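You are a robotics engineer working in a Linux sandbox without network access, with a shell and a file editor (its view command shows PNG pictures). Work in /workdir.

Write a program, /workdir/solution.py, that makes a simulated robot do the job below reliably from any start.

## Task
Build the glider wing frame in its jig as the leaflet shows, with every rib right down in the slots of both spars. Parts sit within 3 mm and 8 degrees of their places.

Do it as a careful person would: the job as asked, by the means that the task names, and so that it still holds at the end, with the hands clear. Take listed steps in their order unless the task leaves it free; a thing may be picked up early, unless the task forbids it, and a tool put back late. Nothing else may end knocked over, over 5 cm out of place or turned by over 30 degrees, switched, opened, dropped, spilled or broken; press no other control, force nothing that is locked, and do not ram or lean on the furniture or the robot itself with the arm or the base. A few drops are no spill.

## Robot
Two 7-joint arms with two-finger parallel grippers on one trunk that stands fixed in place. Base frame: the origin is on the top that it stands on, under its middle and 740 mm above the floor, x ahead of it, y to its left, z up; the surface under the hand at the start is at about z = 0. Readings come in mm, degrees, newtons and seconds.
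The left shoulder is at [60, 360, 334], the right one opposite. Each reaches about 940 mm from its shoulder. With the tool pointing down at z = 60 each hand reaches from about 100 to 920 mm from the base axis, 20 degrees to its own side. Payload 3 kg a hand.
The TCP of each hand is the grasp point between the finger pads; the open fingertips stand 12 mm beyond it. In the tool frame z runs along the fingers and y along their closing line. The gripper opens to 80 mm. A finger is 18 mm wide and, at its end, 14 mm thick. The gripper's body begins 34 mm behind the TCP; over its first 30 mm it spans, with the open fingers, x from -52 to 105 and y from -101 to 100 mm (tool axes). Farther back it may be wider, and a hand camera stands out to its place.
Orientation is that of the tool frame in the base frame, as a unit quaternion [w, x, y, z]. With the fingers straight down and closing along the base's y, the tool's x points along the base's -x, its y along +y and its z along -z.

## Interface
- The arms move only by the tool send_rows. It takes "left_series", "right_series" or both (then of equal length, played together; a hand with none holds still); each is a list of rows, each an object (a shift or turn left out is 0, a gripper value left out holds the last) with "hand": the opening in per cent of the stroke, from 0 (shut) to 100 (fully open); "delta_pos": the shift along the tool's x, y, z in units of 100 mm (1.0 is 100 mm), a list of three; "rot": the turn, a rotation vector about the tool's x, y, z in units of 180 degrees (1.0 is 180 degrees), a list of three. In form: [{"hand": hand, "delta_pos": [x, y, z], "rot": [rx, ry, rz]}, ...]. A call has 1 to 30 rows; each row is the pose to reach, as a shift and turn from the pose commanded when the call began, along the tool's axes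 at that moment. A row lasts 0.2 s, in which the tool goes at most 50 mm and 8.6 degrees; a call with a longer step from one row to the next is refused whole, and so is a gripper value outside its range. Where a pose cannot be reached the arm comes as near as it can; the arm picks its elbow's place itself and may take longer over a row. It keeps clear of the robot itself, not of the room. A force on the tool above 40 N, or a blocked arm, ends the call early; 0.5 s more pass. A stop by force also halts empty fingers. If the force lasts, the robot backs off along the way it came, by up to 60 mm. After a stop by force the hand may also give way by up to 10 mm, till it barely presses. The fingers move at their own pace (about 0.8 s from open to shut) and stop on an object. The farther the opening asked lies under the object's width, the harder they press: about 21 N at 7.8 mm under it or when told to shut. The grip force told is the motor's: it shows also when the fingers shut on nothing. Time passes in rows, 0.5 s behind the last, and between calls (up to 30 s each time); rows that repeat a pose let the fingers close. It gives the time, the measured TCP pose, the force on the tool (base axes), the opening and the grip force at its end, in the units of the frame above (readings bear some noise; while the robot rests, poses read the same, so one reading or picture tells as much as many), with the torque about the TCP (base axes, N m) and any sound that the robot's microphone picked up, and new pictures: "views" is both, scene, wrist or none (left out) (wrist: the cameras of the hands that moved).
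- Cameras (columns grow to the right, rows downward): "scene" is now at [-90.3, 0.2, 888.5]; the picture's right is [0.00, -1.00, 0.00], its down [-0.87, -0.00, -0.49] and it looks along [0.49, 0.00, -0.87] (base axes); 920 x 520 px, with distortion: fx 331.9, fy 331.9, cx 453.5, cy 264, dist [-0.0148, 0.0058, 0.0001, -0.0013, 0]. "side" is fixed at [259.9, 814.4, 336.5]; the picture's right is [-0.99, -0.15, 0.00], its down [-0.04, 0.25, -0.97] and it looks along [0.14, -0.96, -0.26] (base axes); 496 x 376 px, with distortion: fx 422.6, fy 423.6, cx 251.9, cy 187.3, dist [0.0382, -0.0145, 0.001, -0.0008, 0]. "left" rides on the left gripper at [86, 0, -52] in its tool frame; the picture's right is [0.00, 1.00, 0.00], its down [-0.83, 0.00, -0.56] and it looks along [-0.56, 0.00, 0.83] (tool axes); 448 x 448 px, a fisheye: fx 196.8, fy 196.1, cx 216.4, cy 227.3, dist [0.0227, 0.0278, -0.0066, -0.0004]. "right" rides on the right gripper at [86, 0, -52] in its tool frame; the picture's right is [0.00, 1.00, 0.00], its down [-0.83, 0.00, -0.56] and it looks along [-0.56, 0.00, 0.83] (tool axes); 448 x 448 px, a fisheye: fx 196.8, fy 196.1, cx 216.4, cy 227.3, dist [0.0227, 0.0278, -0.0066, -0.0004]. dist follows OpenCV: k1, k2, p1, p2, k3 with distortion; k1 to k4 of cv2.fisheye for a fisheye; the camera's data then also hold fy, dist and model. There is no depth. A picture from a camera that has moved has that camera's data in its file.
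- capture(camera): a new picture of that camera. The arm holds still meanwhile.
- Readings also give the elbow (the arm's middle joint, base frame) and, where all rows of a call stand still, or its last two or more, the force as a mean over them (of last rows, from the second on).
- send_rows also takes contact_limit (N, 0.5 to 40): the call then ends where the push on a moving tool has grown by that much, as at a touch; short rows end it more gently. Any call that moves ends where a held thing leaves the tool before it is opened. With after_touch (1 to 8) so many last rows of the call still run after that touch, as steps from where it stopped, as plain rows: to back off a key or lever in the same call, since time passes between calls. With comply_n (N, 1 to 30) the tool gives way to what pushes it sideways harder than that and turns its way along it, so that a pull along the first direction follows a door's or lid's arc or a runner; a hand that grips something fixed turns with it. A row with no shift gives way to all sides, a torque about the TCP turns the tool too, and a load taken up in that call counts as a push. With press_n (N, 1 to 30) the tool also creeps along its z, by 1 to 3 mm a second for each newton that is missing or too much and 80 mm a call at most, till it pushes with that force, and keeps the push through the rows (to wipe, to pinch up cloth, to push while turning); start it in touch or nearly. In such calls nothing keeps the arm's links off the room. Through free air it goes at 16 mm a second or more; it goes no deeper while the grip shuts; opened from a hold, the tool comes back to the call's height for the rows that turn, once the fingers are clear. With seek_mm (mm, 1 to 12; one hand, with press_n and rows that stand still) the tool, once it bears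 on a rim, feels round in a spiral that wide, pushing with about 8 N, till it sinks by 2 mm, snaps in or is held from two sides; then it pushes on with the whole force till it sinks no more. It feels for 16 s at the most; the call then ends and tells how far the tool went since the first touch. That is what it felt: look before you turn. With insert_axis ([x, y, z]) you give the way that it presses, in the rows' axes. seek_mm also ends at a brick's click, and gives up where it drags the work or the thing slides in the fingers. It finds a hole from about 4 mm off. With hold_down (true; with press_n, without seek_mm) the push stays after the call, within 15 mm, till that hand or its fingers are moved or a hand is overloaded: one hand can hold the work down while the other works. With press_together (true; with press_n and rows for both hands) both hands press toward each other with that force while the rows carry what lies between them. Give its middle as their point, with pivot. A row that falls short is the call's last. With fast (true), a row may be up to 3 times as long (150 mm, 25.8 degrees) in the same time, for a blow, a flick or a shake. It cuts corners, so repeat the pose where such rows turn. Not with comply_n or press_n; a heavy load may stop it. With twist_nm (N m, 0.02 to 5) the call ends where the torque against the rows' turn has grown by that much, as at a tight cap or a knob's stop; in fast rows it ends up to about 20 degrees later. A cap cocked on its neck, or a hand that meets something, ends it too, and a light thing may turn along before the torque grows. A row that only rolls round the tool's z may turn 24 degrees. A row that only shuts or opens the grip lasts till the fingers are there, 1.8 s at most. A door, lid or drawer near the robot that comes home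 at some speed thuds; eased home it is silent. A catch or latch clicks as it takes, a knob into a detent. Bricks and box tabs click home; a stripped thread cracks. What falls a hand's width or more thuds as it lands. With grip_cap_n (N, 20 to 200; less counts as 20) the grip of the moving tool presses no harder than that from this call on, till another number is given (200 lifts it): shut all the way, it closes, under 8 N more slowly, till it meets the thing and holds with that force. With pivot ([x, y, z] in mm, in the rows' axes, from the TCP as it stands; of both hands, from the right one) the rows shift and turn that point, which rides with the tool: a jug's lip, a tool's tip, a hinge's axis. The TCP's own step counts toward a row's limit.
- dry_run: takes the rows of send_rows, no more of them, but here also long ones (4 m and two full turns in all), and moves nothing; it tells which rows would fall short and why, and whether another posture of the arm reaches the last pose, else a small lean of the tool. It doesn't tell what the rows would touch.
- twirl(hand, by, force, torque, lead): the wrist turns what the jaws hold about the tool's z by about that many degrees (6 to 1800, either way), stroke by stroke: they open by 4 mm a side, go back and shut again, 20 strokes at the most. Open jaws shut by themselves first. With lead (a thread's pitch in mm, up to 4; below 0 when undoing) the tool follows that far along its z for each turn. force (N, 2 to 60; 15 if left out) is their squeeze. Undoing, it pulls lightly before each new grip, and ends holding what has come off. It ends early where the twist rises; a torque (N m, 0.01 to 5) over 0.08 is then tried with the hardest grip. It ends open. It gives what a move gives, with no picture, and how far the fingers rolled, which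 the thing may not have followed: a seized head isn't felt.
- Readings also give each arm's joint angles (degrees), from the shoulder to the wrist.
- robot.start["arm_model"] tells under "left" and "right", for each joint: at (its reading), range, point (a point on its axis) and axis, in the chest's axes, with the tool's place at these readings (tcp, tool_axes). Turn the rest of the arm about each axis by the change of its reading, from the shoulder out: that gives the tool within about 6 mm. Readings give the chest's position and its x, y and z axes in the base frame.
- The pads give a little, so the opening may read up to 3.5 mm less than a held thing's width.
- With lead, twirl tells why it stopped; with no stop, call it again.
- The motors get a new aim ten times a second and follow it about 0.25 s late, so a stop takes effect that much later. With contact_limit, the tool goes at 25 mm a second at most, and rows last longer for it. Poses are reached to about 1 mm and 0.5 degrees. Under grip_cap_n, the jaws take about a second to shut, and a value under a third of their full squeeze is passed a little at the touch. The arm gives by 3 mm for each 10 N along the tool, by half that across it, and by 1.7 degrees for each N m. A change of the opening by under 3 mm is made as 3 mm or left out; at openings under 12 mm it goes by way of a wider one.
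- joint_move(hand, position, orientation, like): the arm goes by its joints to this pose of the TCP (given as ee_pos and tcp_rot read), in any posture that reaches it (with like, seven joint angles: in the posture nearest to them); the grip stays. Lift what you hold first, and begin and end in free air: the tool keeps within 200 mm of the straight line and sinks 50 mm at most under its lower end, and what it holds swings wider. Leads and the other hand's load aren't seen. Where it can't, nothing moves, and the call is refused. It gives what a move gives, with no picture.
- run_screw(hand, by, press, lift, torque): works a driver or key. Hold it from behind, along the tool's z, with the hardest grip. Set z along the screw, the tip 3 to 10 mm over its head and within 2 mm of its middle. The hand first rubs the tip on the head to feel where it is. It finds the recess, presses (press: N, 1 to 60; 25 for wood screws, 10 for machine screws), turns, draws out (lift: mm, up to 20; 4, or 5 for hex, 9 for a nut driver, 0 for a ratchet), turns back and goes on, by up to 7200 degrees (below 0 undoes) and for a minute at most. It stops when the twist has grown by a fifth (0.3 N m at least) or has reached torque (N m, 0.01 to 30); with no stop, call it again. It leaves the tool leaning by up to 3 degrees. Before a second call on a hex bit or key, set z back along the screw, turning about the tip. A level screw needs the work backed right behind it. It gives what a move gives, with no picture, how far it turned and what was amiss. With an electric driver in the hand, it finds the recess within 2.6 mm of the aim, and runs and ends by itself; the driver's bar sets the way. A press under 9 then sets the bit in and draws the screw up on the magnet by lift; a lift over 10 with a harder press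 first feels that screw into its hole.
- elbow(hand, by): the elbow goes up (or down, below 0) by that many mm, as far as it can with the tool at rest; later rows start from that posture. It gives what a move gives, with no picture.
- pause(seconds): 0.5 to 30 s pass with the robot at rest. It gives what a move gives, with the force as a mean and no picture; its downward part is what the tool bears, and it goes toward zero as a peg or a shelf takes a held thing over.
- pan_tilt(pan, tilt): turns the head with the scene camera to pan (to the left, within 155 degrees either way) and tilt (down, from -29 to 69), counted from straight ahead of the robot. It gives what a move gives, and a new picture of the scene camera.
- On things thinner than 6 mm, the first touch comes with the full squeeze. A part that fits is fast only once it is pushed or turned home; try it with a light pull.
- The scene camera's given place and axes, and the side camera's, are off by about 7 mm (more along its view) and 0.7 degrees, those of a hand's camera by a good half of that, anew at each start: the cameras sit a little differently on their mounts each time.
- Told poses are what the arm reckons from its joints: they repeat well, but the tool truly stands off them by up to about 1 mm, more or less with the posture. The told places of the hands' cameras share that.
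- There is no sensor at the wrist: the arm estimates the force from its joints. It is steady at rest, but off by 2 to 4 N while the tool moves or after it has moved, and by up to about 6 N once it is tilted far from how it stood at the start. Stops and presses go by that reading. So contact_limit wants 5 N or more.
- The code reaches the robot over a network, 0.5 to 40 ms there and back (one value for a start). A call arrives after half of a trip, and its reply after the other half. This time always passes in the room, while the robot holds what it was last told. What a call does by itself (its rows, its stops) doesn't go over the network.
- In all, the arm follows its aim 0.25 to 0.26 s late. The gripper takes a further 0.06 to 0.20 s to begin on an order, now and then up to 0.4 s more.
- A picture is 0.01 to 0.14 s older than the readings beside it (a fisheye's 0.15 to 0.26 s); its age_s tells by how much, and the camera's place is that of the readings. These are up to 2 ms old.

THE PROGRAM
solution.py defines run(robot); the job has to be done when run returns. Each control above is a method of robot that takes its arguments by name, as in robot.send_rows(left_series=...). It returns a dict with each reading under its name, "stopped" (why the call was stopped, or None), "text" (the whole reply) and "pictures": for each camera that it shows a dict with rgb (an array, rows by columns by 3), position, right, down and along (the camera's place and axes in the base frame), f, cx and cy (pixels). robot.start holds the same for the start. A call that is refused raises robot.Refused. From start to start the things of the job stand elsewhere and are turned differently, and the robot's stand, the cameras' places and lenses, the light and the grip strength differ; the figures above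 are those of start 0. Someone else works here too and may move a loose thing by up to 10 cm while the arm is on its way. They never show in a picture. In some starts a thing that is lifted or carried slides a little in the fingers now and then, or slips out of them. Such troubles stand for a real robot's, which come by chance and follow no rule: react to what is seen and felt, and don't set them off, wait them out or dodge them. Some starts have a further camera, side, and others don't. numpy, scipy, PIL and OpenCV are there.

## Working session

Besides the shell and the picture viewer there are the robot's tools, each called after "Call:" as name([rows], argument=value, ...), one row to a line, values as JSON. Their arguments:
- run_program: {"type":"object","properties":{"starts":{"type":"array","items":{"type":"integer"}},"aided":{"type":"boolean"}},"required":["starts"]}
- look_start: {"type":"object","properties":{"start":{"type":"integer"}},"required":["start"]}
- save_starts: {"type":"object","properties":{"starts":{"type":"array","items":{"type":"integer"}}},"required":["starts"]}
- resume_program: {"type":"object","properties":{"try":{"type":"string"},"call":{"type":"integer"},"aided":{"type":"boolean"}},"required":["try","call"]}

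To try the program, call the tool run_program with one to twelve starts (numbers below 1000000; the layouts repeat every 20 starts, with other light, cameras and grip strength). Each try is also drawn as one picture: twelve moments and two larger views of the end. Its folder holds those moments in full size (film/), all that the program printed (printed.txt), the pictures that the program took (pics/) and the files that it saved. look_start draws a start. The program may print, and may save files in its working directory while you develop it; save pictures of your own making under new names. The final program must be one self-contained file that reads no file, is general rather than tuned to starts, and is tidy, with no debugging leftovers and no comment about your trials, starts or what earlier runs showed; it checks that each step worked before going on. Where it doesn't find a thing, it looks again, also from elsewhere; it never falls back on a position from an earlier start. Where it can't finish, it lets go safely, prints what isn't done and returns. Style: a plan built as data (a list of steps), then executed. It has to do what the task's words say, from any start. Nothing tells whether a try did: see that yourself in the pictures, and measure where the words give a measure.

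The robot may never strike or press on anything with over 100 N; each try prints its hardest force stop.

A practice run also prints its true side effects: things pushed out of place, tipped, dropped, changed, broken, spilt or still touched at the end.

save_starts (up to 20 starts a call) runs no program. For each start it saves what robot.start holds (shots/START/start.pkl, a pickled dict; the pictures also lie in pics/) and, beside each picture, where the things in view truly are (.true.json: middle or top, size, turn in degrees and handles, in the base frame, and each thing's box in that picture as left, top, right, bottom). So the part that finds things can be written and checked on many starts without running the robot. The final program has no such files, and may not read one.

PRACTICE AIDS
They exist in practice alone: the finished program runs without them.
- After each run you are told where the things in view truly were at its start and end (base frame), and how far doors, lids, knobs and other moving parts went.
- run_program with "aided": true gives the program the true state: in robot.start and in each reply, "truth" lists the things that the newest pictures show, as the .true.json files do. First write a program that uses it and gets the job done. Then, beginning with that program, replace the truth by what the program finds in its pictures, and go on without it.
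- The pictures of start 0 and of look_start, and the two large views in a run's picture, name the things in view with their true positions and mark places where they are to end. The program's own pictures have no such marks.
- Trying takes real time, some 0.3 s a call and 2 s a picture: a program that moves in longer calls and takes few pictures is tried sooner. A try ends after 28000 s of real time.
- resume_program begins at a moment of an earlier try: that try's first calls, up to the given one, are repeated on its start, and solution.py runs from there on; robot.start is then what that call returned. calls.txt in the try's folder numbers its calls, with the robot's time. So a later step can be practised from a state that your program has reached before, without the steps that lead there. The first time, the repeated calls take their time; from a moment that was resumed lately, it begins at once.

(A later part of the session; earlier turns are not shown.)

```bash
cd /workdir; cat src/f_plan.py; cat dev/res.py dev/mk.py dev/log.py
```

```text
# ---------------------------------------------------------------- the job


def along_span(x, z):
    return Pose((x, 0, z), turn(Z, 90))


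PLAN = [
    ('find the jig', Bench.find_jig, {}),
    ('draw the hands back', Bench.draw_back, {}),
    ('find the leaflet', Bench.find_leaflet, {}),
    ("calibrate the left hand's camera", Bench.calibrate, {'side': 'left'}),
    ("calibrate the right hand's camera", Bench.calibrate, {'side': 'right'}),
    ("calibrate the head's camera", Bench.calibrate_head, {}),
    ('measure where the leaflet stands', Bench.find_leaflet, {}),
    ('find the parts', Bench.take_stock, {}),
    ('rear spar into the jig', Bench.lay, {'kind': REAR_SPAR, 'seat': along_span(REAR_AT, 0), 'clear': 12}),
    ('main spar into the jig', Bench.lay, {'kind': MAIN_SPAR, 'seat': along_span(0, 0), 'clear': 12}),
    *[(f'{side} {kind.name} into both spars', Bench.slot_in, {'kind': kind, 'seat': Pose(sign * station * Y)})
      for kind, station in zip((ORANGE_RIB, WHITE_RIB, BLUE_RIB), STATIONS) for side, sign in (('right', -1), ('left', 1))],
    ('every rib right down', Bench.press_ribs, {}),
    ('carbon tube into the notches', Bench.lay_tube, {'kind': TUBE, 'seat': along_span(TUBE_AT, TUBE_SEAT), 'clear': 14}),
    ('servo saddle astride the rear spar', Bench.lay, {'kind': SADDLE, 'seat': along_span(REAR_AT, 0), 'clear': 25}),
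    ('hands clear', Bench.hands_clear, {}),
]


ATTEMPTS = 4


def carry_out(bench, name, skill, arguments):
    """Does one step of the plan, if need be in several attempts. Tells whether it is done."""
    for attempt in range(ATTEMPTS):
        try:
            if attempt:
                bench.recover(attempt)
            skill(bench, **arguments)
            return True
        except (Trouble, bench.robot.Refused) as trouble:
            print(f'{name}: {trouble}')
    return False


def run(robot):
    bench = Bench(robot)
    for number, step in enumerate(PLAN):
        if not carry_out(bench, *step):
            print('Not done:', '; '.join(name for name, _, _ in PLAN[number:]))
            carry_out(bench, *PLAN[-1])
            return
    print('The wing frame is built.')
# python dev/res.py RUN CALL [STEPS]: dev build that resumes at the step begun at this call
import sys,glob,pickle,subprocess
subprocess.run(['python','/workdir/dev/mk.py','log.py'])
S=pickle.load(open(glob.glob(f'/workdir/runs/{sys.argv[1]}*/dev.pkl')[0],'rb'))['states'][int(sys.argv[2])]
if len(sys.argv)>3: S['steps']=int(sys.argv[3])
open('/workdir/solution.py','a').write('\n_restore(%r)\n'%S+''.join(open('/workdir/dev/'+f).read() for f in sys.argv[4:])); print(S['name'])
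import glob,sys
def src(upto='z'):
    return ''.join(open(f).read() for f in sorted(glob.glob('/workdir/src/?_*.py')) if f.split('/')[-1][0]<=upto)
if __name__=='__main__':
    s=src()
    if len(sys.argv)>1: s+='\n\n'+''.join(open('/workdir/dev/'+f).read() for f in sys.argv[1:])
    open('/workdir/solution.py','w').write(s.rstrip('\n')+'\n'); print(len(s.split('\n')),'lines')
# ---- dev logging (not part of the final program)
import pickle, time, traceback
np.set_printoptions(suppress=True, precision=2, linewidth=220)
_F = None; _ev = []; _T = [0.0]
def LOG(*a):
    print('%6.1f' % _T[0], *a, file=_F, flush=True)
def _p(pose): return '%s%s' % (pose.p.round(1), np.degrees(Rotation.from_matrix(pose.R).as_euler('xyz')).round(1))
class Spy:
    def __init__(s, robot):
        s.r, s.start, s.Refused, s.known, s.n, s.trace = robot, robot.start, robot.Refused, [], 0, None; s.see(robot.start)
    def see(s, r):
        from scipy.optimize import linear_sum_assignment as lsa
        T = [t for t in (r.get('truth') or []) if any(w in t['name'] for w in ('spar', 'rib', 'tube', 'saddle', 'leaflet', 'carton'))]
        pairs = {}
        if T and s.known:
            C = np.array([[np.linalg.norm(np.array(t['centre']) - k['centre']) + (1e5 if k['name'] != t['name'] else 0) + 20 * abs(max(k['size']) - max(t['size'])) for k in s.known] for t in T])
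            pairs = {i: j for i, j in zip(*lsa(C)) if C[i, j] < 1e4}
        for i, t in enumerate(T):
            if i not in pairs: s.known.append(dict(t)); continue
            k = s.known[pairs[i]]; c = np.array(t['centre'])
            if np.linalg.norm(c - k['centre']) > 2.5 or abs(t['tilt'] - k['tilt']) > 5:
                near = min(np.linalg.norm(c - r[h + '_ee_pos']) for h in ('left', 'right')) if 'left_ee_pos' in r else 0
                if near > 60 or t['tilt'] > 30: LOG('   !! moved', t['name'], k['centre'], k['yaw'], '->', t['centre'], t['yaw'], t['tilt'])
                k.update(t)
    def __getattr__(s, name):
        def f(**kw):
            r = getattr(s.r, name)(**kw); s.n += 1; _T[0] = r.get('t', _T[0]); s.see(r)
            extra = [l for l in r['text'].split('\n') if any(w in l for w in ('leant', 'short', 'sound', 'thud', 'heard', 'left the', 'slid', 'slip', 'click')) and 'truth' not in l]
            if extra or r['stopped']: LOG('   ## call', s.n, r['stopped'], extra)
            for h in ('left', 'right'):
                if h + '_series' in kw or kw.get('hand') == h: print(s.n, h, r['t'], r[h + '_ee_pos'], r[h + '_tcp_rot'], 'elbow', r[h + '_elbow'], r[h + '_joint angles'], r[h + '_force'], r[h + '_finger_gap'], file=_G)
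            if getattr(s, 'trace', None) is not None: s.trace.append(r)
            return r
        return f
def _wrap(owner, name, after):
    old = owner[name] if isinstance(owner, dict) else getattr(owner, name)
    def new(*a, **k):
        out = old(*a, **k); after(out, *a, **k); return out
    owner.__setitem__(name, new) if isinstance(owner, dict) else setattr(owner, name, new)
_views = []
def _keep(v):
    if not any(v is w for w in _views): _views.append(v)
    return [i for i, w in enumerate(_views) if w is v][0]
def _kname(shape): return next((k.name for k in KINDS if shape is k.shape), 'frame')
def _refined(out, shape, pose, views, others, freedom, *a):
    LOG('    refine', _kname(shape), 'v', [_keep(v) for v in views], _p(out[0]), 'step', pose.to(out[0]), 'share %.2f' % out[1])
    _ev.append((_kname(shape), [_keep(v) for v in views], (pose.p, pose.R), (out[0].p, out[0].R), [(_kname(s), p.p, p.R) for s, p in others if _kname(s) != 'frame']))
_wrap(globals(), 'refine', _refined)
_wrap(globals(), 'fit_lines', lambda out, lines, pose, views, *a: LOG('    lines v', [_keep(v) for v in views], _p(out[0]), 'step', pose.to(out[0]), 'share %.2f' % out[1]))
_wrap(Bench, 'plan_grasp', lambda g, *a, **k: LOG('    grasp', g and (_p(g.tool * Pose(R=turn(Y, 180))), g.opening)))
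_wrap(Bench, 'take', lambda o, b, arm, kind, g, **k: LOG('  took', kind.name, 'gap', arm.gap, 'slip', g.held.to(arm.held), 'call', b.robot.n))
_wrap(Bench, 'check', lambda o, b, arm, kind, seat: LOG('  check', kind.name, 'off %.1f' % o))
_wrap(Bench, 'level', lambda o, b, arm, seat: LOG('  level', arm.source.held.to(arm.held)))
_wrap(Bench, 'line_up', lambda home, b, arm, *a: LOG('  home', _p(home * Pose(R=turn(Y, 180))), 'gap', arm.gap, 'call', b.robot.n))
_wrap(Bench, 'take_stock', lambda o, b, *a: [LOG('  stock', k.name, [(*p.p[:2].round().tolist(), round(p.yaw)) for p in b.loose[k][:4]]) for k in KINDS if b.missing(k)])
_wrap(Bench, 'find_leaflet', lambda o, b: LOG('  leaflet', _p(b.leaflet)))
_wrap(Arm, 'correct', lambda o, arm, sh: LOG('  bias', arm.bias, 'mount', _p(arm.mount)))
_press = Arm.press; _presses = []
def _press2(arm, home, goal, force):
    arm.robot.trace = tr = []; f0 = arm.push; rows = []; send = arm.send
    def spy(poses, *a, **k):
        r = send(poses, *a, **k); rows.append((arm.pose.p, poses[-1].p, r[arm.side + '_force'])); return r
    arm.send = spy
    try: h = _press(arm, home, goal, force)
    finally: arm.robot.trace = None; del arm.send
    _presses.append((arm.side, arm.kind and arm.kind.name, home.p, np.array(rows)))
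    P = [np.array(r[arm.side + '_ee_pos']) + arm.bias - home.p for r in tr]
    LOG('    press %.0f,%.0f -> %.1f |' % (home.p[0], home.p[1], h), ' '.join('%.1f/%.0f' % (p[2], r[arm.side + '_force'][2] - f0) for p, r in zip(P, tr)), '| xy', P[-2][:2] if len(P) > 1 else '')
    return h
Arm.press = _press2
_init = Trouble.__init__
def _tr(self, text): LOG('TROUBLE', text); _init(self, text)
Trouble.__init__ = _tr
_states = {}
_pp = lambda p: p and (p.p.tolist(), p.R.tolist())
def _state(b, name):
    seats = [a.get('seat') for _, _, a in PLAN]
    return dict(name=name, jig=_pp(b.jig), leaflet=_pp(b.leaflet), head_error=_pp(b.head_error), loose=[[_pp(p) for p in b.loose[k]] for k in KINDS],
        seated=[[i for i, s in enumerate(seats) if s is seat][0] for _, seat in b.seated], emptied=[(_kname(s), _pp(p)) for s, p in b.emptied], last=b.last_arm.side,
        arms=[dict(bias=a.bias.tolist(), mount=_pp(a.mount), aim=_pp(a.aim)) for a in (b.left, b.right)])
def _restore(S):
    global PLAN
    full = PLAN
    def init(b, robot):
        up = lambda t: t and Pose(*t)
        b.robot, b.jig, b.leaflet, b.head_error = robot, up(S['jig']), up(S['leaflet']), up(S['head_error'])
        b.loose = {k: [up(p) for p in l] for k, l in zip(KINDS, S['loose'])}
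        b.seated = [(full[i][2]['kind'], full[i][2]['seat']) for i in S['seated']]
        b.emptied = [(next(k.shape for k in KINDS if k.name == n), up(p)) for n, p in S['emptied']]
        for side, d in zip(('left', 'right'), S['arms']):
            a = Arm.__new__(Arm); a.robot, a.side, a.sign = robot, side, 1 if side == 'left' else -1; a.shoulder = np.array([60, 360 * a.sign, 334])
            a.bias, a.mount, a.aim, a.kind, a.held, a.source = np.array(d['bias']), up(d['mount']), up(d['aim']), None, None, None
            a.read(robot.start); setattr(b, side, a)
        b.last_arm = getattr(b, S['last'])
    Bench.__init__ = init
    first = [n for n, _, _ in full].index(S['name'])
    PLAN = [(n, s if first <= i < first + S.get('steps', 99) else (lambda b, **k: None), a) for i, (n, s, a) in enumerate(full)]
def _named(name, skill):
    def f(b, **k):
        LOG('STEP', name, 'call', b.robot.n, 'cpu %.0f' % time.process_time()); _states[b.robot.n] = _state(b, name)
        return getattr(b, skill.__name__)(**k)
    return f
_NAMES = {n: getattr(Bench, n) for n in dir(Bench) if callable(getattr(Bench, n))}
def _skill(s):
    return s
PLAN = [(n, _named(n, s), a) for n, s, a in PLAN]
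_run = run
def run(robot):
    global _F, _G
    _F, _G = open('log.txt', 'w'), open('trace.txt', 'w', buffering=1)
    try: _run(Spy(robot))
    except Exception: LOG(traceback.format_exc()); raise
    finally:
        LOG('END cpu %.0f' % time.process_time())
        pickle.dump(dict(presses=_presses, states=_states, ev=_ev, views=[dict(rgb=v.rgb, p=v.pose.p, R=v.pose.R, focal=v.focal, centre=v.centre, dist=v.dist, fisheye=v.fisheye,
            tool=(v.covers[0][1].p, v.covers[0][1].R, 2 * (-v.covers[0][0].prisms[0].high[1] + 0.3)) if v.covers else None) for v in _views]), open('dev.pkl', 'wb'))
```

```bash
cd /workdir; cat src/b_vision.py src/c_kit.py; python dev/res.py 038_start1 642
```

```text
# ---------------------------------------------------------------- vision


@dataclass(frozen=True)
class Paint:
    """A colour: its tint under white light, and its brightness against the surroundings."""
    tint: tuple
    leeway: float
    darkest: float = 0.0
    brightest: float = 99.0


class View:
    """A picture in linear light, with its lens and the camera's pose (axes: right, down, along)."""

    def __init__(self, picture):
        self.pose = Pose(picture['position'], np.c_[picture['right'], picture['down'], picture['along']])
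        self.focal = np.array([picture['f'], picture.get('fy', picture['f'])])
        self.centre = np.array([picture['cx'], picture['cy']])
        self.dist = np.asarray(picture['dist'], float)
        self.fisheye = picture.get('model') == 'fisheye'
        self.rgb = np.asarray(picture['rgb'], np.uint8)
        self.light = cv2.GaussianBlur((self.rgb.astype(np.float32) / 255) ** 2.2, (0, 0), 0.7) + 5e-4
        self.covers = []

    def project(self, points):
        x, y, z = np.moveaxis(self.pose.inv()(points), -1, 0)
        k = self.dist
        if self.fisheye:
            r = np.hypot(x, y) + 1e-9
            t = np.minimum(np.arctan2(r, z), 1.6)
            s = t * (1 + t**2 * (k[0] + t**2 * (k[1] + t**2 * (k[2] + t**2 * k[3])))) / r
            u, v = x * s, y * s
        else:
            x, y = (np.clip(c / np.maximum(z, 1.0), -2, 2) for c in (x, y))
            r2 = x * x + y * y
            s = 1 + r2 * (k[0] + r2 * (k[1] + r2 * k[4]))
            u = x * s + 2 * k[2] * x * y + k[3] * (r2 + 2 * x * x)
            v = y * s + k[2] * (r2 + 2 * y * y) + 2 * k[3] * x * y
        return np.stack([u, v], -1) * self.focal + self.centre

    def inside(self, pixels):
        height, width = self.rgb.shape[:2]
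        ok = (pixels > 3).all(-1) & (pixels < (width - 4, height - 4)).all(-1)
        return ok & (np.linalg.norm(pixels - self.centre, axis=-1) < (1.1 if self.fisheye else 2) * self.focal[0])

    def shows(self, points, bodies):
        """Which points are in the picture and hidden neither by the hand nor by the bodies."""
        ok = self.inside(self.project(points))
        ok[ok] = ~hidden(points[ok], self.pose.p, self.covers + bodies)
        return ok

    def read(self, pixels, image):
        """The image's values at these pixels, in the pixels' shape."""
        flat = pixels.reshape(-1, 2).astype(np.float32)
        grid = np.resize(flat, (len(flat) // 1024 + 1, 1024, 2))
        values = cv2.remap(image, grid, None, cv2.INTER_LINEAR, borderMode=cv2.BORDER_REPLICATE)
        return values.reshape(grid.shape[0] * 1024, -1)[:len(flat)].reshape(pixels.shape[:-1] + image.shape[2:])

    def likeness(self, paint):
        """An image, 0 to 1, of how much each pixel looks like the paint."""
        level = self.light.mean(2)
        tint = self.light / level[..., None]
        greyish = (np.ptp(tint, axis=2) < 0.8) & (tint[..., 1] < 1.1) & (level > 0.01) & (level < 0.8)
        tint = tint / np.median(tint[greyish], axis=0)
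        tint = tint / tint.mean(2, keepdims=True) - 1
        wanted = np.array(paint.tint) - 1
        strength = np.clip(tint @ wanted / (wanted @ wanted + 1e-6), 0.65, 1.5)
        miss = np.linalg.norm(tint - strength[..., None] * wanted, axis=2)
        window = 2 * int(70 * self.focal[0] / max(self.pose.p[2] * 1.2, 100)) + 1
        around = cv2.medianBlur((255 * level.clip(0, 1) ** (1 / 2.2)).astype(np.uint8), window)
        contrast = level / ((around / 255) ** 2.2 + 1e-3)
        lit = ramp(contrast, 0.7 * paint.darkest, paint.darkest + 1e-3) * ramp(-contrast, -1.8 * paint.brightest, -paint.brightest)
        return (lit * np.exp(-((miss / paint.leeway) ** 2))).astype(np.float32)

    def uncovered(self, bodies):
        """An image that is 0 where the hand or the bodies are, and 1 elsewhere."""
        height, width = self.rgb.shape[:2]
        pixels = np.stack(np.meshgrid(np.arange(1.0, width + 1, 3), np.arange(1.0, height + 1, 3)), -1)
        lens = cv2.fisheye if self.fisheye else cv2
        rays = lens.undistortPoints(((pixels - self.centre) / self.focal).reshape(-1, 1, 2), np.eye(3), self.dist)[:, 0]
        far = self.pose(2000 * unit(np.c_[rays, np.ones(len(rays))]))
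        free = ~hidden(far, self.pose.p, self.covers + bodies).reshape(pixels.shape[:2])
        return cv2.erode(free.repeat(3, 0).repeat(3, 1)[:height, :width].astype(np.uint8), np.ones((3, 3), np.uint8))


def sweep(views, paint, probes, others, centre, span, cell, yaws, lifts=(0,)):
    """Slides a pattern of probes (x, y, z, weight) over the table, within span of the centre.

    Returns the peaks, best first, as (score, pose).
    """
    images = [view.likeness(paint) * view.uncovered(others) for view in views]
    n, margin = int(span / cell), int(np.hypot(*probes[:, :2].T).max() / cell) + 2
    ticks = cell * np.arange(-n - margin, n + margin + 1)
    ground = np.stack(np.meshgrid(centre[0] + ticks, centre[1] + ticks, [0.0], indexing='ij'), -1)[:, :, 0]
    layers = {}

    def layer(z):
        if z not in layers:
            pixels = [view.project(ground + z * Z) for view in views]
            inside = [view.inside(p) for view, p in zip(views, pixels)]
            total = sum(view.read(p, image) * ok for view, p, image, ok in zip(views, pixels, images, inside))
            layers[z] = (total / np.maximum(sum(inside), 1)).astype(np.float32)
        return layers[z]

    poses = list(itertools.product(lifts, yaws))
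    best, which = np.full((2 * n + 1,) * 2, -9, np.float32), np.zeros((2 * n + 1,) * 2, int)
    for number, (lift, yaw) in enumerate(poses):
        score = np.zeros_like(best)
        cells = np.round(probes[:, :3] @ turn(Z, yaw).T[:, :2] / cell).astype(int) + margin
        for (i, j), (z, weight) in zip(cells, probes[:, 2:]):
            score = cv2.scaleAdd(layer(cell * round((z + lift) / cell))[i:i + 2 * n + 1, j:j + 2 * n + 1], weight, score)
        which[score > best] = number
        best = np.maximum(best, score)
    peaks = np.argwhere((best == cv2.dilate(best, np.ones((9, 9), np.uint8))) & (best > 0.1))
    found = []
    for i, j in sorted(peaks, key=lambda ij: -best[tuple(ij)])[:60]:
        lift, yaw = poses[which[i, j]]
        found.append((float(best[i, j]), Pose(ground[i + margin, j + margin] + lift * Z, turn(Z, yaw))))
    return found


def image_normals(view, points, along):
    pixels = view.project(points)
    tangent = unit(view.project(points + 0.2 * along) - pixels)
    return pixels, np.stack([-tangent[..., 1], tangent[..., 0]], -1)


def summit(values, steps, best):
    """Where each row of values peaks, to a fraction of a step, given the index best of its top."""
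    left, top, right = (values[np.arange(len(best)), best + i] for i in (-1, 0, 1))
    return steps[best] + 0.5 * (steps[1] - steps[0]) * ((left - right) / (left - 2 * top + right - 1e-9)).clip(-1, 1), top


def profiles(view, pixels, normals, steps):
    """The light along each normal, scaled so that its differences count about as grey levels do."""
    light = view.read(pixels[:, None] + normals[:, None] * steps[:, None], view.light)
    return 116 * light / (light.mean((1, 2), keepdims=True) + 0.004) ** 0.55


def edge_profiles(view, pixels, normals, reach):
    """Offsets (px) along the normals, the change of colour at each, and where that change peaks."""
    steps = np.arange(-reach - 1.0, reach + 1.01, 0.5)
    light = profiles(view, pixels, normals, steps)
    slope = np.linalg.norm(light[:, 2:] - light[:, :-2], axis=2)
    peaks = np.pad((slope[:, 1:-1] >= slope[:, :-2]) & (slope[:, 1:-1] >= slope[:, 2:]), ((0, 0), (1, 1)))
    return steps[1:-1], slope, peaks


def find_edges(view, pixels, normals, reach):
    """Offset (px) and strength of the best colour edge along each normal."""
    steps, slope, peaks = edge_profiles(view, pixels, normals, reach)
    merit = peaks * np.sqrt(slope) * np.exp(-0.5 * (steps / reach) ** 2)
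    offset, strength = summit(slope, steps, merit.argmax(1).clip(1))
    return offset, strength * peaks.any(1)


def find_lines(view, pixels, normals, reach):
    """Offset (px) and strength of the clearest thin line along each normal."""
    steps = np.arange(-reach - 4.0, reach + 4.01, 0.5)
    beside = normals[:, ::-1] * (1, -1)
    light = gaussian_filter1d(np.mean([profiles(view, pixels + s * beside, normals, steps) for s in (-1, 0, 1)], 0), 2, axis=1)
    mid = light[:, 7:-7]
    ridge = np.sqrt(((mid - light[:, :-14]) * (mid - light[:, 14:])).sum(2).clip(0))
    return summit(ridge, steps[7:-7], ridge[:, 1:-1].argmax(1) + 1)


def seen_edges(shape, pose, view, others):
    """The shape's edge points that the view shows.

    Returns their pixels, their outward normals, how far each of the six steps moves them along these,
    which of them lie on the silhouette, and their weights.
    """
    sight = unit(pose.inv()(view.pose.p) - shape.points)
    a, b = (sight * shape.face_a).sum(1), (sight * shape.face_b).sum(1)
    rim = (a > 0) != (b > 0)
    crease = (np.minimum(a, b) > 0.2) & ((shape.face_a * shape.face_b).sum(1) < 0.6)
    index = np.flatnonzero((rim | crease) & (np.abs((sight * shape.along).sum(1)) < 0.97))
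    index = index[view.shows(pose(shape.points[index] + 0.4 * sight[index]), [(shape, pose)] + others)]
    points = shape.points[index]
    pixels, normals = image_normals(view, pose(points), shape.along[index] @ pose.R.T)
    outward = view.project(pose(points + 0.1 * (shape.face_a + shape.face_b)[index])) - pixels
    normals[(normals * outward).sum(1) < 0] *= -1
    slope = [((view.project(pose.nudged(0.01 * e)(points)) - pixels) * normals).sum(1) / 0.01 for e in np.eye(6)]
    return pixels, normals, np.stack(slope, 1), rim[index], shape.weight[index]


def align(shape, paint, pose, views, others, spans, blur=1.0, doubt=0.01):
    """Tries a grid of steps, up to spans either way, for the shape that lies best on edges and round the paint.

    doubt is what a step to the end of a span costs.
    """
    count = min(41, int(3e4 ** (1 / np.count_nonzero(spans)))) | 1
    steps = np.array(list(itertools.product(*[np.linspace(-span, span, count if span else 1) for span in spans])), np.float32)
    score = -doubt * ((steps / np.maximum(spans, 1e-3)) ** 2).sum(1)
    for view in views:
        pixels, normals, slope, rim, worth = seen_edges(shape, pose, view, others)
        offsets, change, peaks = edge_profiles(view, pixels, normals, 40)
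        painted = view.read(pixels[:, None] + normals[:, None] * offsets[:, None], view.likeness(paint))
        enclosed = rim[:, None] * (np.roll(painted, 4, 1) - np.roll(painted, -4, 1))
        merit = gaussian_filter1d(5 * blur * peaks * ramp(change, 2, 8) + 0.5 * enclosed, 2 * blur, axis=1)
        for row, moves in zip(merit * worth[:, None], slope):
            score += np.interp(steps @ moves, offsets, row) / max(worth.sum(), 50)
    return pose.nudged(steps[score.argmax()])


def refine(shape, pose, views, others, freedom, reaches=(3, 2, 2, 1.5, 1.5)):
    """Fits the shape's edges to the views. freedom: how far each of the six steps may be off.

    Returns the pose and the least share of its edges that a view bears out.
    """
    first, freedom = pose, np.maximum(np.asarray(freedom, float), 1e-3)
    for reach in reaches:
        found = []
        for number, view in enumerate(views):
            pixels, normals, slope, _, worth = seen_edges(shape, pose, view, others)
            found.append((slope, worth, *find_edges(view, pixels, normals, reach), np.full(len(worth), number)))
        slope, worth, offset, strength, view_of = map(np.concatenate, zip(*found))
        step, drift = np.zeros(6), first.to(pose)
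        for _ in range(4):
            miss = offset - slope @ step
            weight = worth * ramp(strength, 2, 10) / (1 + (miss / (0.25 * reach)) ** 2) ** 2
            step = np.linalg.solve((slope.T * weight) @ slope + np.diag(freedom**-2), (slope.T * weight) @ offset - drift / freedom**2)
        pose = pose.nudged(step)
    matched = worth * (np.abs(miss) < 0.8) * (strength > 3)
    return pose, min(matched[view_of == n].sum() / max(worth[view_of == n].sum(), 20) for n in range(len(views)))


def fit_lines(lines, pose, views, others, freedom, camera_freedom, reaches):
    """Fits printed lines (points, directions) to the views, and with them the camera's seat on its mount.

    The views' poses are corrected. Returns the pose and the share of the lines that was found.
    """
    leeway = np.maximum(np.r_[freedom, camera_freedom], 1e-3)
    told = [view.pose for view in views]

    def settle(steps):
        for view, at in zip(views, told):
            view.pose = at.nudged(steps[6:])
        return pose.nudged(steps[:6])

    def misses(steps):
        at = settle(steps)
        return np.concatenate([((view.project(at(points)) - pixels) * normals).sum(1) * weight
                               for view, (points, pixels, normals, weight) in zip(views, found)] + [0.2 * steps / leeway])

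    steps = np.zeros(12)
    for reach in reaches:
        at, found = settle(steps), []
        for view in views:
            points, along = (a[view.shows(at(lines[0]), others)] for a in lines)
            pixels, normals = image_normals(view, at(points), along @ at.R.T)
            offset, strength = find_lines(view, pixels, normals, reach)
            found.append((points, pixels + offset[:, None] * normals, normals, ramp(strength, 1, 4)))
        steps = least_squares(misses, steps, x_scale=leeway, loss='cauchy', f_scale=reach / 6, max_nfev=25).x
    matched = (np.abs(misses(steps)[:-12]) < 0.8) & (np.concatenate([f[3] for f in found]) > 0.5)
    return settle(steps), matched.sum() / max(len(matched), 50)


# ---------------------------------------------------------------- the kit, as measured

ORANGE = Paint((2.45, 0.49, 0.07), 0.35, darkest=0.25)
WHITE = Paint((1.0, 1.0, 1.0), 0.25, darkest=1.7)
BLUE = Paint((0.19, 0.65, 2.16), 0.4)
YELLOW = Paint((1.85, 1.1, 0.05), 0.25)
GREEN = Paint((0.7, 1.25, 1.05), 0.14)
LIGHT_WOOD = Paint((1.45, 1.02, 0.53), 0.2, darkest=0.4)
DARK_WOOD = Paint((1.95, 0.75, 0.3), 0.35, brightest=0.6)
BLACK = Paint((1.0, 1.0, 1.0), 0.45, brightest=0.35)
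INK = Paint((0.85, 1.1, 1.05), 0.4, brightest=0.55)

# The jig's frame: the origin is on the board, in the middle of the main spar's line; x points to the rear spar.
BOARD_HEIGHT = 9.0
REAR_AT, TUBE_AT, TUBE_SEAT = 62.0, 22.0, 19.0
STATIONS = {30: 200, 90: 180, 150: 160}


def slot(at, width, mouth, floor):
    """Outline of a slot with a chamfered mouth, as met when going round the part."""
    s = np.sign(floor - mouth)
    side = [(width / 2 + 0.8, mouth), (width / 2, mouth + 1.2 * s), (width / 2, floor)]
    return [(at - s * a, b) for a, b in side] + [(at + s * a, b) for a, b in side[::-1]]


def spar_shape(height):
    slots = [p for at in (150, 90, 30, -30, -90, -150) for p in slot(at, 6.8, height, height / 2)]
    return Shape(Prism([(-170, 0), (170, 0), (170, height)] + slots + [(-170, height)], -2.5, 2.5))


def rib_top(x, chord, height):
    """Height of a rib's upper edge at x behind its main notch."""
    s = np.clip(x / chord + 0.3, 0, 1)
    nose = 0.3 + 0.7 * np.sqrt(np.clip(1 - (1 - s / 0.3) ** 2, 0, 1))
    tail = 0.03 + 9.7 * (0.2969 * s**0.5 - 0.126 * s - 0.3516 * s**2 + 0.2843 * s**3 - 0.1015 * s**4)
    return height * np.where(s < 0.3, nose, tail) + np.interp(s, (0, 0.07, 0.25, 0.43, 0.8, 1), (-0.15, -0.4, 0, -0.25, 0, 0.4))


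def rib_shape(chord, height):
    s = np.array([0, .004, .012, .025, .05, .08, .12, .17, .23, .3, .37, .45, .55, .65, .75, .85, .93, 1])
    x = (s - 0.3) * chord
    under = [(a, 0.3 * height * (1 - np.sqrt(1 - (1 - b / 0.17) ** 2))) for a, b in zip(x, s) if 0 < b < 0.18]
    top = [(a, rib_top(a, chord, height)) for a in x[::-1] if abs(a - TUBE_AT) > 7]
    notch = slot(TUBE_AT, 8.8, rib_top(TUBE_AT, chord, height), TUBE_SEAT)
    top = [p for p in top if p[0] > TUBE_AT] + notch + [p for p in top if p[0] < TUBE_AT]
    return Shape(Prism(under + slot(0, 5.8, 0, 10.3) + slot(REAR_AT, 5.8, 0, 7.3) + [(x[-1], 0)] + top, -3, 3))


def strokes(*ends):
    """Points and directions along printed lines, each given by its two ends."""
    rows = [(p, unit(np.subtract(b, a))) for a, b in ends for p in np.linspace(a, b, int(np.linalg.norm(np.subtract(b, a)) / 5) + 1)]
    return np.array(rows).transpose(1, 0, 2)


def pattern(yes, no):
    """Probes for sweep(): places that have the paint, and places that have not."""
    return np.array([(*p, 1 / len(yes)) for p in yes] + [(*p, -1 / len(no)) for p in no])


def rectangle(x0, x1, y0, y1, z, step=20):
    xs, ys = (np.arange(a + step / 2, b, step) for a, b in ((x0, x1), (y0, y1)))
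    return [(x, y, z) for x in xs for y in (y0, y1)] + [(x, y, z) for x in (x0, x1) for y in ys]


def top_pattern(shape):
    """Probes along the top of an upright part, beside it and beyond its ends."""
    x, y, z = shape.points.T
    ridge = [(at, z[np.abs(x - at) < 4].max()) for at in np.linspace(x.min() + 4, x.max() - 4, 14)]
    beyond = [(at + s * d, top) for s, (at, top) in ((-1, ridge[0]), (1, ridge[-1])) for d in (11, 15, 19, 23)]

    def pairs(places, apart):
        return [(at, s * apart, top) for at, top in places for s in (-1, 1)]

    return pattern(pairs(ridge, 0.6 * y.max()), pairs(ridge[::2], y.max() + 7) + pairs(beyond, 0.6 * y.max()))


def borders(panels, scale):
    """Points along the borders of the leaflet's panels, drawn to this scale about their middles."""
    corners = np.array(panels, float)
    corners = scale * corners + (1 - scale) * corners.mean(1, keepdims=True)
    points = np.concatenate([corners + t * (np.roll(corners, 1, 1) - corners) for t in (0.2, 0.5, 0.8)])
    return SHEET(np.insert(points.reshape(-1, 2), 2, 0, axis=1))


JIG_SHAPE = Shape(box(-75, 155, -195, 195, -BOARD_HEIGHT, 0), spacing=20)
JIG_RIM = Shape(*[box(x, x + 5, -195, 195, -BOARD_HEIGHT, 0) for x in (-75, 150)], spacing=1000)
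JIG_PATTERN = pattern(rectangle(-63, 143, -183, 183, 0, 40) + [(x, y, 0) for x in (-10, 10, 23, 52, 72, 85) for y in (-60, 0, 60)],
                      rectangle(-73, 153, -193, 193, 0, 40) + [(x, y, 0) for x in (0, REAR_AT) for y in range(-160, 161, 40)])
JIG_LINES = strokes(*[((a, s * y, 0), (b, s * y, 0)) for y, chord in STATIONS.items() for s in (-1, 1)
                      for a, b in ((5 - 0.3 * chord, -8), (8, 54), (70, 0.7 * chord - 5))],
                    *[((x, a, 0), (x, b, 0)) for x in (0, REAR_AT) for a, b in ((-82, -38), (-22, 22), (38, 82))])

# Beyond the racks the hands stay above the height of a carton, and they never leave the bench sideways.
KEEP_OUT = Shape(*[box(-900, 900, *sorted((s * near, s * 1500)), -100, top) for s in (-1, 1) for near, top in ((415, 45), (475, 1500))],
                 spacing=1000)

# The leaflet's frame: the origin is on the table, under the middle of the sheet's foot; x points away from the reader.
SHEET = Pose((0, 0, 6), turn(Y, -60))
LEAFLET_SHAPE = Shape(box(0, 300, -210, 210, -120, 0, SHEET), box(0, 193, -210, 210, 0, 4), spacing=20)
DARK_PANELS = [[(225, 196), (262, 167), (226, 75), (190, 103)], [(50, 62), (86, 31), (50, -61), (14, -30)],
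               [(79, -75), (79, -192), (12, -192), (12, -75)]]
LEAFLET_PATTERN = pattern(borders(DARK_PANELS, 0.85), borders(DARK_PANELS, 1.15))


@dataclass(eq=False)
class Kind:
    """A kind of part. Its frame: x along it, y across it, z up from its underside."""
    name: str
    paint: Paint
    shape: Shape    # the first prism bears the paint
    count: int
    width: float    # between the fingers
    grip: tuple     # where the TCP is on it
    openings: tuple
    leans: tuple    # (pitch, roll) that the hand may have on it, the best first
    reversible: bool = True

    def __post_init__(self):
        self.painted = Shape(self.shape.prisms[0])
        self.pattern = top_pattern(self.painted)
        low, high = self.painted.points.min(0), self.painted.points.max(0)
        self.middle, self.length = (low + high) / 2, high[0] - low[0]

    def turned(self, pose, yaw):
        """The pose turned about the part's middle."""
        return pose * Pose(self.middle - turn(Z, yaw) @ self.middle, turn(Z, yaw))

    def twins(self, pose):
        """The poses in which the part looks the same as in this one."""
        return [pose, self.turned(pose, 180)] if self.reversible else [pose]


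def rib_kind(name, paint, chord, height):
    return Kind(name, paint, rib_shape(chord, height), 2, 6, (3.5, 0, 30), (20,), ((14, 0), (19, 0), (7, 0)), reversible=False)


ACROSS = Pose(R=turn(Z, 90))
ROLLS = tuple((0, side * roll) for roll in (0, 8, 14, 19, 23, 27) for side in (1, -1))
SADDLE_SHAPE = Shape(Prism([(-20, 0)] + slot(0, 5.8, 0, 15) + [(20, 0), (20, 17), (-20, 17)], -26, 26, ACROSS),
                     box(-10.5, 10.5, -6, 6, 17, 35), box(-15, 15, -6, 6, 17, 20), box(-14.5, 14.5, -2.5, 2.5, 38, 40))

MAIN_SPAR = Kind('main spar', LIGHT_WOOD, spar_shape(20), 1, 5, (0, 0, 20), (22, 27), ROLLS)
REAR_SPAR = Kind('rear spar', DARK_WOOD, spar_shape(14), 1, 5, (0, 0, 14), (22, 16), ROLLS)
ORANGE_RIB = rib_kind('orange rib', ORANGE, 200, 31)
WHITE_RIB = rib_kind('white rib', WHITE, 180, 29)
BLUE_RIB = rib_kind('blue rib', BLUE, 160, 27)
TUBE = Kind('carbon tube', BLACK, Shape(box(-170, 170, -4, 4, 0, 8)), 1, 8, (0, 0, 15), (18, 14, 12), ROLLS)
SADDLE = Kind('servo saddle', YELLOW, SADDLE_SHAPE, 1, 12, (0, 0, 34), (34,), ((0, 0), (10, 0), (-10, 0), (-20, 0)))
SADDLE_BY_ENDS = Kind('servo saddle', YELLOW, joined([(SADDLE_SHAPE, ACROSS.inv())]), 1, 52, (0, 0, 17), (68,),
                      tuple((pitch, 0) for pitch in (0, 10, -10, -18, -25)))
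KINDS = [MAIN_SPAR, REAR_SPAR, ORANGE_RIB, WHITE_RIB, BLUE_RIB, TUBE, SADDLE]


1375 lines
carbon tube into the notches
```

Call:
resume_program(try="038_start1", call=642, aided=true)

```text
start 1: the program ran to its end; ended at 962 s after 71 calls; force stops 3, the hardest at 40 N; side effects: none; picture: runs/042_start1/film.png
truly, at the start (base frame, mm): main spar middle [521.0, -55.0, 20.0], turned -90.0 degrees; rear spar middle [485.0, -55.0, 17.0], turned -90.0 degrees; wing rib middle [367.0, 290.0, 22.0], turned -90.0 degrees; wing rib middle [375.0, 245.0, 24.0], turned -90.0 degrees; wing rib middle [371.0, 200.0, 23.0], turned -90.0 degrees; wing rib middle [371.0, -310.0, 23.0], turned -90.0 degrees; wing rib middle [367.0, -355.0, 22.0], turned -90.0 degrees; wing rib middle [375.0, -400.0, 24.0], turned -90.0 degrees; carbon tube middle [430.0, -68.0, 4.0], turned -90.0 degrees; servo saddle middle [642.0, -339.0, 20.0], turned 123.0 degrees; leaflet middle [650.0, -47.0, 133.0], turned -91.0 degrees; balsa carton middle [500.0, 420.0, 30.0], turned 0.0 degrees; film carton middle [500.0, -530.0, 30.0], turned 180.0 degrees
truly, at the end (base frame, mm): main spar middle [255.0, -55.0, 19.0], turned -90.0 degrees; rear spar middle [317.0, -55.0, 16.0], turned -90.0 degrees; wing rib middle [287.0, -205.0, 23.0], turned -90.0 degrees; wing rib middle [295.0, -85.0, 25.0], turned -90.0 degrees; wing rib middle [291.0, -145.0, 24.0], turned -90.0 degrees; wing rib middle [291.0, 35.0, 24.0], turned -90.0 degrees; wing rib middle [287.0, 95.0, 23.0], turned -90.0 degrees; wing rib middle [295.0, -25.0, 25.0], turned -90.0 degrees; carbon tube middle [277.0, -55.0, 32.0], turned -90.0 degrees; servo saddle middle [318.0, -54.0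, 29.0], turned 90.0 degrees; film carton middle [500.0, -530.0, 30.0], turned 180.0 degrees; balsa carton middle [500.0, 420.0, 30.0], turned 0.0 degrees; leaflet middle [650.0, -47.0, 133.0], turned -91.0 degrees; clip-in motor middle [525.0, 666.0, 35.0], turned -90.0 degrees
carbon tube into the notches: the fingers have missed the carbon tube
The wing frame is built.
```

```bash
cd /workdir; cat runs/042_start1/log.txt; head -30 runs/042_start1/trace.txt | cut -c1-260; grep -n -i "stop" runs/042_start1/calls.txt | head
```

```text
   0.0 STEP carbon tube into the notches call 0 cpu 1
 848.3     refine carbon tube v [0] [426.9 -59.9   5.7][ -0.   -0.  -89.9] step [ 0.08  0.11  0.05 -0.02 -0.   -0.  ] share 0.69
 848.3     refine carbon tube v [0] [425.7 -77.3   8. ][ 0.   0.  90.2] step [ 0.01 -0.21  0.12  0.03  0.    0.09] share 0.65
 848.3     refine carbon tube v [0] [ 433.1 -171.    -5.6][ 0.  -0.  90.1] step [-0.17 -0.17 -0.1   0.01 -0.    0.16] share 0.61
 848.3     grasp ('[428.9 -59.8  21.1][ -8.   -0.  -89.9]', 18)
 853.8     refine carbon tube v [1] [429.8 -59.8   5.7][ -0.   -0.  -89.7] step [-0.    0.93 -0.   -0.02  0.   -0.25] share 0.64
 853.8     grasp ('[431.9 -59.8  21.1][ -8.   -0.  -89.7]', 18)
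 860.5 TROUBLE the fingers have missed the carbon tube
 868.0   stock carbon tube [(421.0, -67.0, -90), (415.0, -265.0, 86), (25.0, 26.0, -2), (484.0, -460.0, 0)]
 868.0   stock servo saddle [(625.0, -325.0, -30), (850.0, -355.0, 50), (793.0, -358.0, 38)]
 868.0 STEP carbon tube into the notches call 13 cpu 4
 872.4     refine carbon tube v [2] [427.4 -62.1   4.2][ -0.    0.  -89.9] step [-0.03  0.19  0.07 -0.01  0.   -0.07] share 0.64
 872.4     refine carbon tube v [2] [429.9 -67.6  -0.5][ 0.  -0.  90.2] step [ 0.16 -0.16 -0.36  0.   -0.01 -0.12] share 0.82
 872.4     refine carbon tube v [2] [425.3 -57.1   8.3][ 0.  -0.  90.1] step [-0.   -0.35 -0.03  0.02 -0.   -0.07] share 0.64
 872.4     grasp ('[430.9 -67.6  14.5][  0.   -0.  -89.8]', 12)
 877.7     refine carbon tube v [3] [429.6 -67.6  -0.5][ 0.   0.  90.2] step [-0.01  0.    0.    0.    0.01  0.03] share 0.93
 877.7     grasp ('[430.6 -67.6  14.5][  0.   -0.  -89.8]', 12)
 884.8   took carbon tube gap 7.0 slip [ 0.15  0.   -0.1   0.    0.08  0.  ] call 22
 889.9     refine carbon tube v [4] [277.  -54.3  49.5][  0.3   0.1 -90.3] step [-0.    0.04  0.02 -0.01 -0.01 -0.12] share 0.79
 889.9     refine frame v [4] [255.5 -55.3   8.8][ 0.   0.  -0.1] step [ 1.02 -0.22 -0.16  0.    0.   -0.02] share 0.85
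 889.9   home [277.5 -55.1  42.9][  0.   -0.1 -90. ] gap 7.0 call 25
 899.8     press 277,-55 -> -0.1 | 13.4/0 10.2/0 7.5/1 4.3/0 0.8/0 -0.1/7 -0.1/9 -0.1/12 0.8/0 | xy [-0.07 -0.06]
 907.4     refine carbon tube v [5] [277.1 -55.   28. ][ 0.1  0.  90. ] step [ 0.13 -0.58  0.04  0.1   0.    0.04] share 0.61
 907.4   check carbon tube off 0.1
 907.4 STEP servo saddle astride the rear spar call 39 cpu 6
 916.2     refine servo saddle v [6] [ 639.2 -328.3   -1.7][  0.   -0.  -21.2] step [-0.56 -0.08 -0.23  0.   -0.   -0.2 ] share 0.20
 916.2     refine servo saddle v [6] [ 631.8 -325.8   -8.2][ 0.   0.  58.6] step [ 0.02  0.03  0.07  0.    0.01 -0.17] share 0.20
 916.2     refine servo saddle v [6] [ 641.7 -340.7   -0.7][ -0.1   0.  122.2] step [ 0.49 -1.2  -2.07 -0.12  0.01  0.48] share 0.64
 916.2     refine servo saddle v [6] [ 644.  -344.5   14.8][   0.     0.  -148.1] step [-0.04 -0.12 -0.59  0.03  0.01  0.22] share 0.35
 916.2     refine servo saddle v [6] [ 622.  -308.5    6.7][ 0.   0.  43.5] step [ 0.37  0.04  0.02  0.01  0.   -0.23] share 0.11
 916.2     refine servo saddle v [6] [ 615.4 -315.3   -3.3][  0.   0. 152.] step [ 0.13  0.28 -0.16  0.    0.    0.32] share 0.08
 916.2     grasp ('[ 641.7 -340.7   33.3][  0.  -10.  122.2]', 34)
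 922.2     refine servo saddle v [7] [ 641.9 -340.5   -0.7][  0.1   0.  121.8] step [ 0.05 -0.09  0.01  0.19  0.    0.18] share 0.58
 922.2     grasp ('[ 641.9 -340.5   33.3][  0.  -10.  121.8]', 34)
 929.1   took servo saddle gap 11.8 slip [ 0.16  0.   -0.26  0.    0.22  0.  ] call 49
 937.1     refine servo saddle v [8] [315.9 -54.2  43.8][-0.2 -3.5 90. ] step [ 0.01  0.1   0.11  0.04 -0.24 -0.05] share 0.71
 937.1     refine frame v [8] [255.1 -54.7   9.2][ 0.   0.  -0.8] step [ 0.57  0.31  0.17 -0.    0.   -0.68] share 0.81
 937.1   home [317.1 -55.   40.9][-0.  -6.8 89.3] gap 11.8 call 52
 948.9     press 317,-55 -> 2.8 | 22.8/0 20.2/0 17.5/0 14.6/-1 11.4/-0 8.6/0 5.3/0 3.0/3 2.9/10 2.8/12 2.9/2 | xy [ 0.25 -0.17]
 955.0     refine servo saddle v [9] [316.7 -52.6   8.9][ 0.5  0.  89.9] step [ 0.55 -0.21 -0.09  0.53  0.05 -0.06] share 0.66
 955.0   check servo saddle off 2.5
 955.0 STEP hands clear call 68 cpu 9
 961.6 END cpu 9
1 left 844.4 [519.2, 284.6, 259.9] [0.001, 0.001, 1.0, 0.001] elbow [91.0, 332.1, 658.2] [-15.8, -9.4, 25.0, 139.9, 5.2, 48.8, 5.3] [1.0, 2.0, 1.0] 0.0
2 left 847.4 [419.0, -69.5, 86.1] [-0.121, -0.001, 0.993, 0.003] elbow [273.8, 258.1, 558.9] [14.1, 33.8, 34.3, 117.1, -12.3, 44.9, 55.0] [1.4, 0.0, -0.7] 18.1
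3 left 848.3 [419.1, -69.1, 86.0] [-0.122, -0.002, 0.993, 0.001] elbow [275.1, 259.0, 558.9] [13.9, 33.8, 34.4, 117.3, -12.1, 44.7, 54.7] [1.7, 0.1, -0.3] 18.1
4 left 852.9 [435.6, -59.5, 65.6] [-0.049, 0.706, 0.705, -0.046] elbow [314.8, 297.1, 528.9] [0.7, 42.4, 46.3, 117.6, -37.0, 43.2, -19.9] [0.8, 0.1, 0.3] 18.1
5 left 853.8 [435.7, -59.4, 65.6] [-0.049, 0.704, 0.707, -0.047] elbow [314.8, 297.1, 528.9] [0.7, 42.4, 46.2, 117.6, -36.9, 43.2, -19.8] [0.5, -0.4, 0.4] 18.1
6 left 854.8 [438.4, -60.0, 65.5] [-0.05, 0.702, 0.709, -0.053] elbow [316.0, 299.0, 526.8] [0.3, 42.9, 46.4, 117.2, -36.4, 43.3, -20.2] [0.9, -0.5, 0.8] 18.1
7 left 857.1 [432.1, -59.6, 21.5] [-0.05, 0.702, 0.708, -0.051] elbow [329.0, 286.1, 504.0] [4.1, 47.1, 41.6, 116.3, -40.0, 39.3, -18.0] [1.9, 0.5, 1.5] 18.1
8 left 858.8 [431.9, -59.5, 21.2] [-0.05, 0.702, 0.708, -0.051] elbow [329.0, 286.1, 504.0] [4.1, 47.1, 41.6, 116.3, -40.0, 39.3, -18.0] [1.8, 0.6, 1.6] 0.0
9 left 860.5 [431.9, -59.5, 21.2] [-0.05, 0.702, 0.708, -0.051] elbow [329.0, 286.1, 504.0] [4.1, 47.1, 41.6, 116.3, -40.0, 39.3, -18.0] [1.9, 0.6, 1.6] 18.1
10 left 862.5 [436.6, -59.7, 56.3] [-0.05, 0.702, 0.708, -0.051] elbow [317.9, 295.0, 524.0] [1.5, 43.4, 45.0, 117.2, -36.8, 42.2, -20.0] [0.7, -0.5, -0.3] 18.1
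11 left 865.4 [520.1, 285.4, 259.1] [0.0, 0.002, 1.0, -0.002] elbow [88.1, 306.1, 655.2] [-38.1, -12.2, 46.8, 139.6, 12.0, 49.4, 0.0] [1.3, -0.9, -1.0] 18.1
12 left 866.8 [520.1, 285.1, 259.6] [0.0, 0.002, 1.0, 0.0] elbow [91.2, 332.2, 657.9] [-16.5, -9.3, 25.6, 139.8, 5.4, 48.7, 4.9] [2.2, 0.7, 0.6] 18.1
14 left 871.5 [419.0, -69.1, 85.0] [-0.121, -0.001, 0.993, 0.002] elbow [272.1, 256.1, 559.1] [15.1, 33.5, 33.2, 117.2, -11.3, 44.7, 54.3] [3.3, 1.2, 0.7] 18.1
15 left 872.4 [419.1, -68.7, 86.0] [-0.121, -0.001, 0.993, 0.001] elbow [272.2, 256.9, 560.0] [15.0, 33.3, 33.3, 117.5, -11.2, 44.4, 54.1] [3.5, 1.3, 0.3] 18.1
16 left 876.8 [430.8, -67.6, 59.3] [0.0, 0.706, 0.708, -0.001] elbow [300.0, 277.1, 539.9] [6.9, 39.1, 40.5, 120.2, -43.4, 36.3, -12.1] [1.3, 0.7, 1.9] 11.8
17 left 877.7 [430.8, -67.7, 59.5] [0.0, 0.705, 0.709, -0.001] elbow [299.1, 277.0, 540.0] [6.9, 39.0, 40.5, 120.2, -43.3, 36.4, -11.9] [1.4, 0.7, 1.9] 11.8
18 left 878.7 [430.8, -67.7, 59.5] [0.0, 0.705, 0.709, -0.001] elbow [299.1, 277.0, 540.0] [6.9, 39.1, 40.5, 120.2, -43.3, 36.4, -11.9] [1.4, 0.8, 1.8] 11.8
19 left 881.2 [430.4, -67.4, 14.7] [-0.001, 0.705, 0.709, -0.002] elbow [314.9, 262.1, 512.9] [10.9, 44.3, 35.4, 118.0, -47.6, 33.0, -9.2] [2.2, 1.2, 1.8] 11.8
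20 left 882.7 [430.4, -67.4, 14.6] [0.0, 0.705, 0.709, -0.001] elbow [314.9, 262.1, 512.9] [10.9, 44.3, 35.4, 118.0, -47.6, 32.9, -9.2] [2.2, 1.0, 2.0] 7.0
21 left 883.8 [430.3, -67.3, 30.1] [0.0, 0.705, 0.709, -0.001] elbow [309.0, 266.9, 523.0] [9.7, 42.3, 36.9, 119.0, -46.0, 33.9, -10.2] [2.4, 1.5, 1.0] 7.0
22 left 884.8 [430.6, -67.8, 59.5] [-0.001, 0.705, 0.709, -0.002] elbow [298.1, 276.0, 541.0] [7.4, 38.8, 40.1, 120.3, -42.8, 36.1, -12.3] [1.3, 0.0, 0.9] 7.0
23 left 887.3 [275.8, -54.3, 90.3] [0.002, 0.708, 0.706, 0.001] elbow [222.8, 273.9, 603.8] [8.1, 23.0, 49.2, 141.4, -39.0, 28.4, 0.2] [0.9, -0.3, -0.6] 7.0
24 left 889.0 [276.8, -54.1, 64.5] [0.002, 0.708, 0.706, 0.002] elbow [239.0, 261.1, 589.2] [12.8, 26.9, 43.3, 140.0, -44.7, 26.5, 4.1] [-0.2, 0.4, -0.3] 7.0
25 left 889.9 [276.9, -54.1, 64.6] [0.002, 0.708, 0.706, 0.002] elbow [239.0, 261.1, 589.2] [12.8, 26.9, 43.3, 140.0, -44.7, 26.5, 4.1] [-0.1, 0.4, -0.2] 7.0
26 left 891.5 [277.4, -55.2, 59.0] [0.0, 0.708, 0.707, -0.002] elbow [244.0, 259.0, 583.9] [13.3, 28.0, 42.5, 139.4, -45.3, 26.2, 4.3] [0.2, 0.3, 1.3] 7.0
27 left 892.4 [277.5, -55.2, 56.3] [0.0, 0.708, 0.707, -0.002] elbow [246.1, 257.9, 583.1] [13.8, 28.5, 41.9, 139.3, -45.8, 26.0, 4.6] [0.8, 0.4, 1.7] 7.0
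28 left 893.4 [277.4, -55.4, 53.1] [0.0, 0.708, 0.707, -0.002] elbow [247.1, 255.9, 580.9] [14.3, 28.9, 41.2, 139.0, -46.5, 25.8, 5.1] [1.2, 0.6, 1.6] 7.0
29 left 894.3 [277.6, -55.4, 50.4] [0.0, 0.708, 0.707, -0.002] elbow [248.9, 254.9, 579.1] [14.8, 29.3, 40.6, 138.9, -47.0, 25.5, 5.5] [0.7, 0.8, 2.1] 7.0
30 left 895.2 [277.6, -54.8, 47.2] [0.0, 0.708, 0.707, -0.002] elbow [250.0, 252.9, 576.9] [15.2, 29.7, 40.0, 138.7, -47.5, 25.3, 5.9] [0.9, 0.1, 1.8] 7.0
31 left 896.1 [277.5, -54.7, 43.7] [0.0, 0.708, 0.707, -0.002] elbow [251.9, 252.2, 575.2] [15.8, 30.2, 39.3, 138.5, -48.3, 25.0, 6.4] [0.8, -0.6, 1.7] 7.0
```

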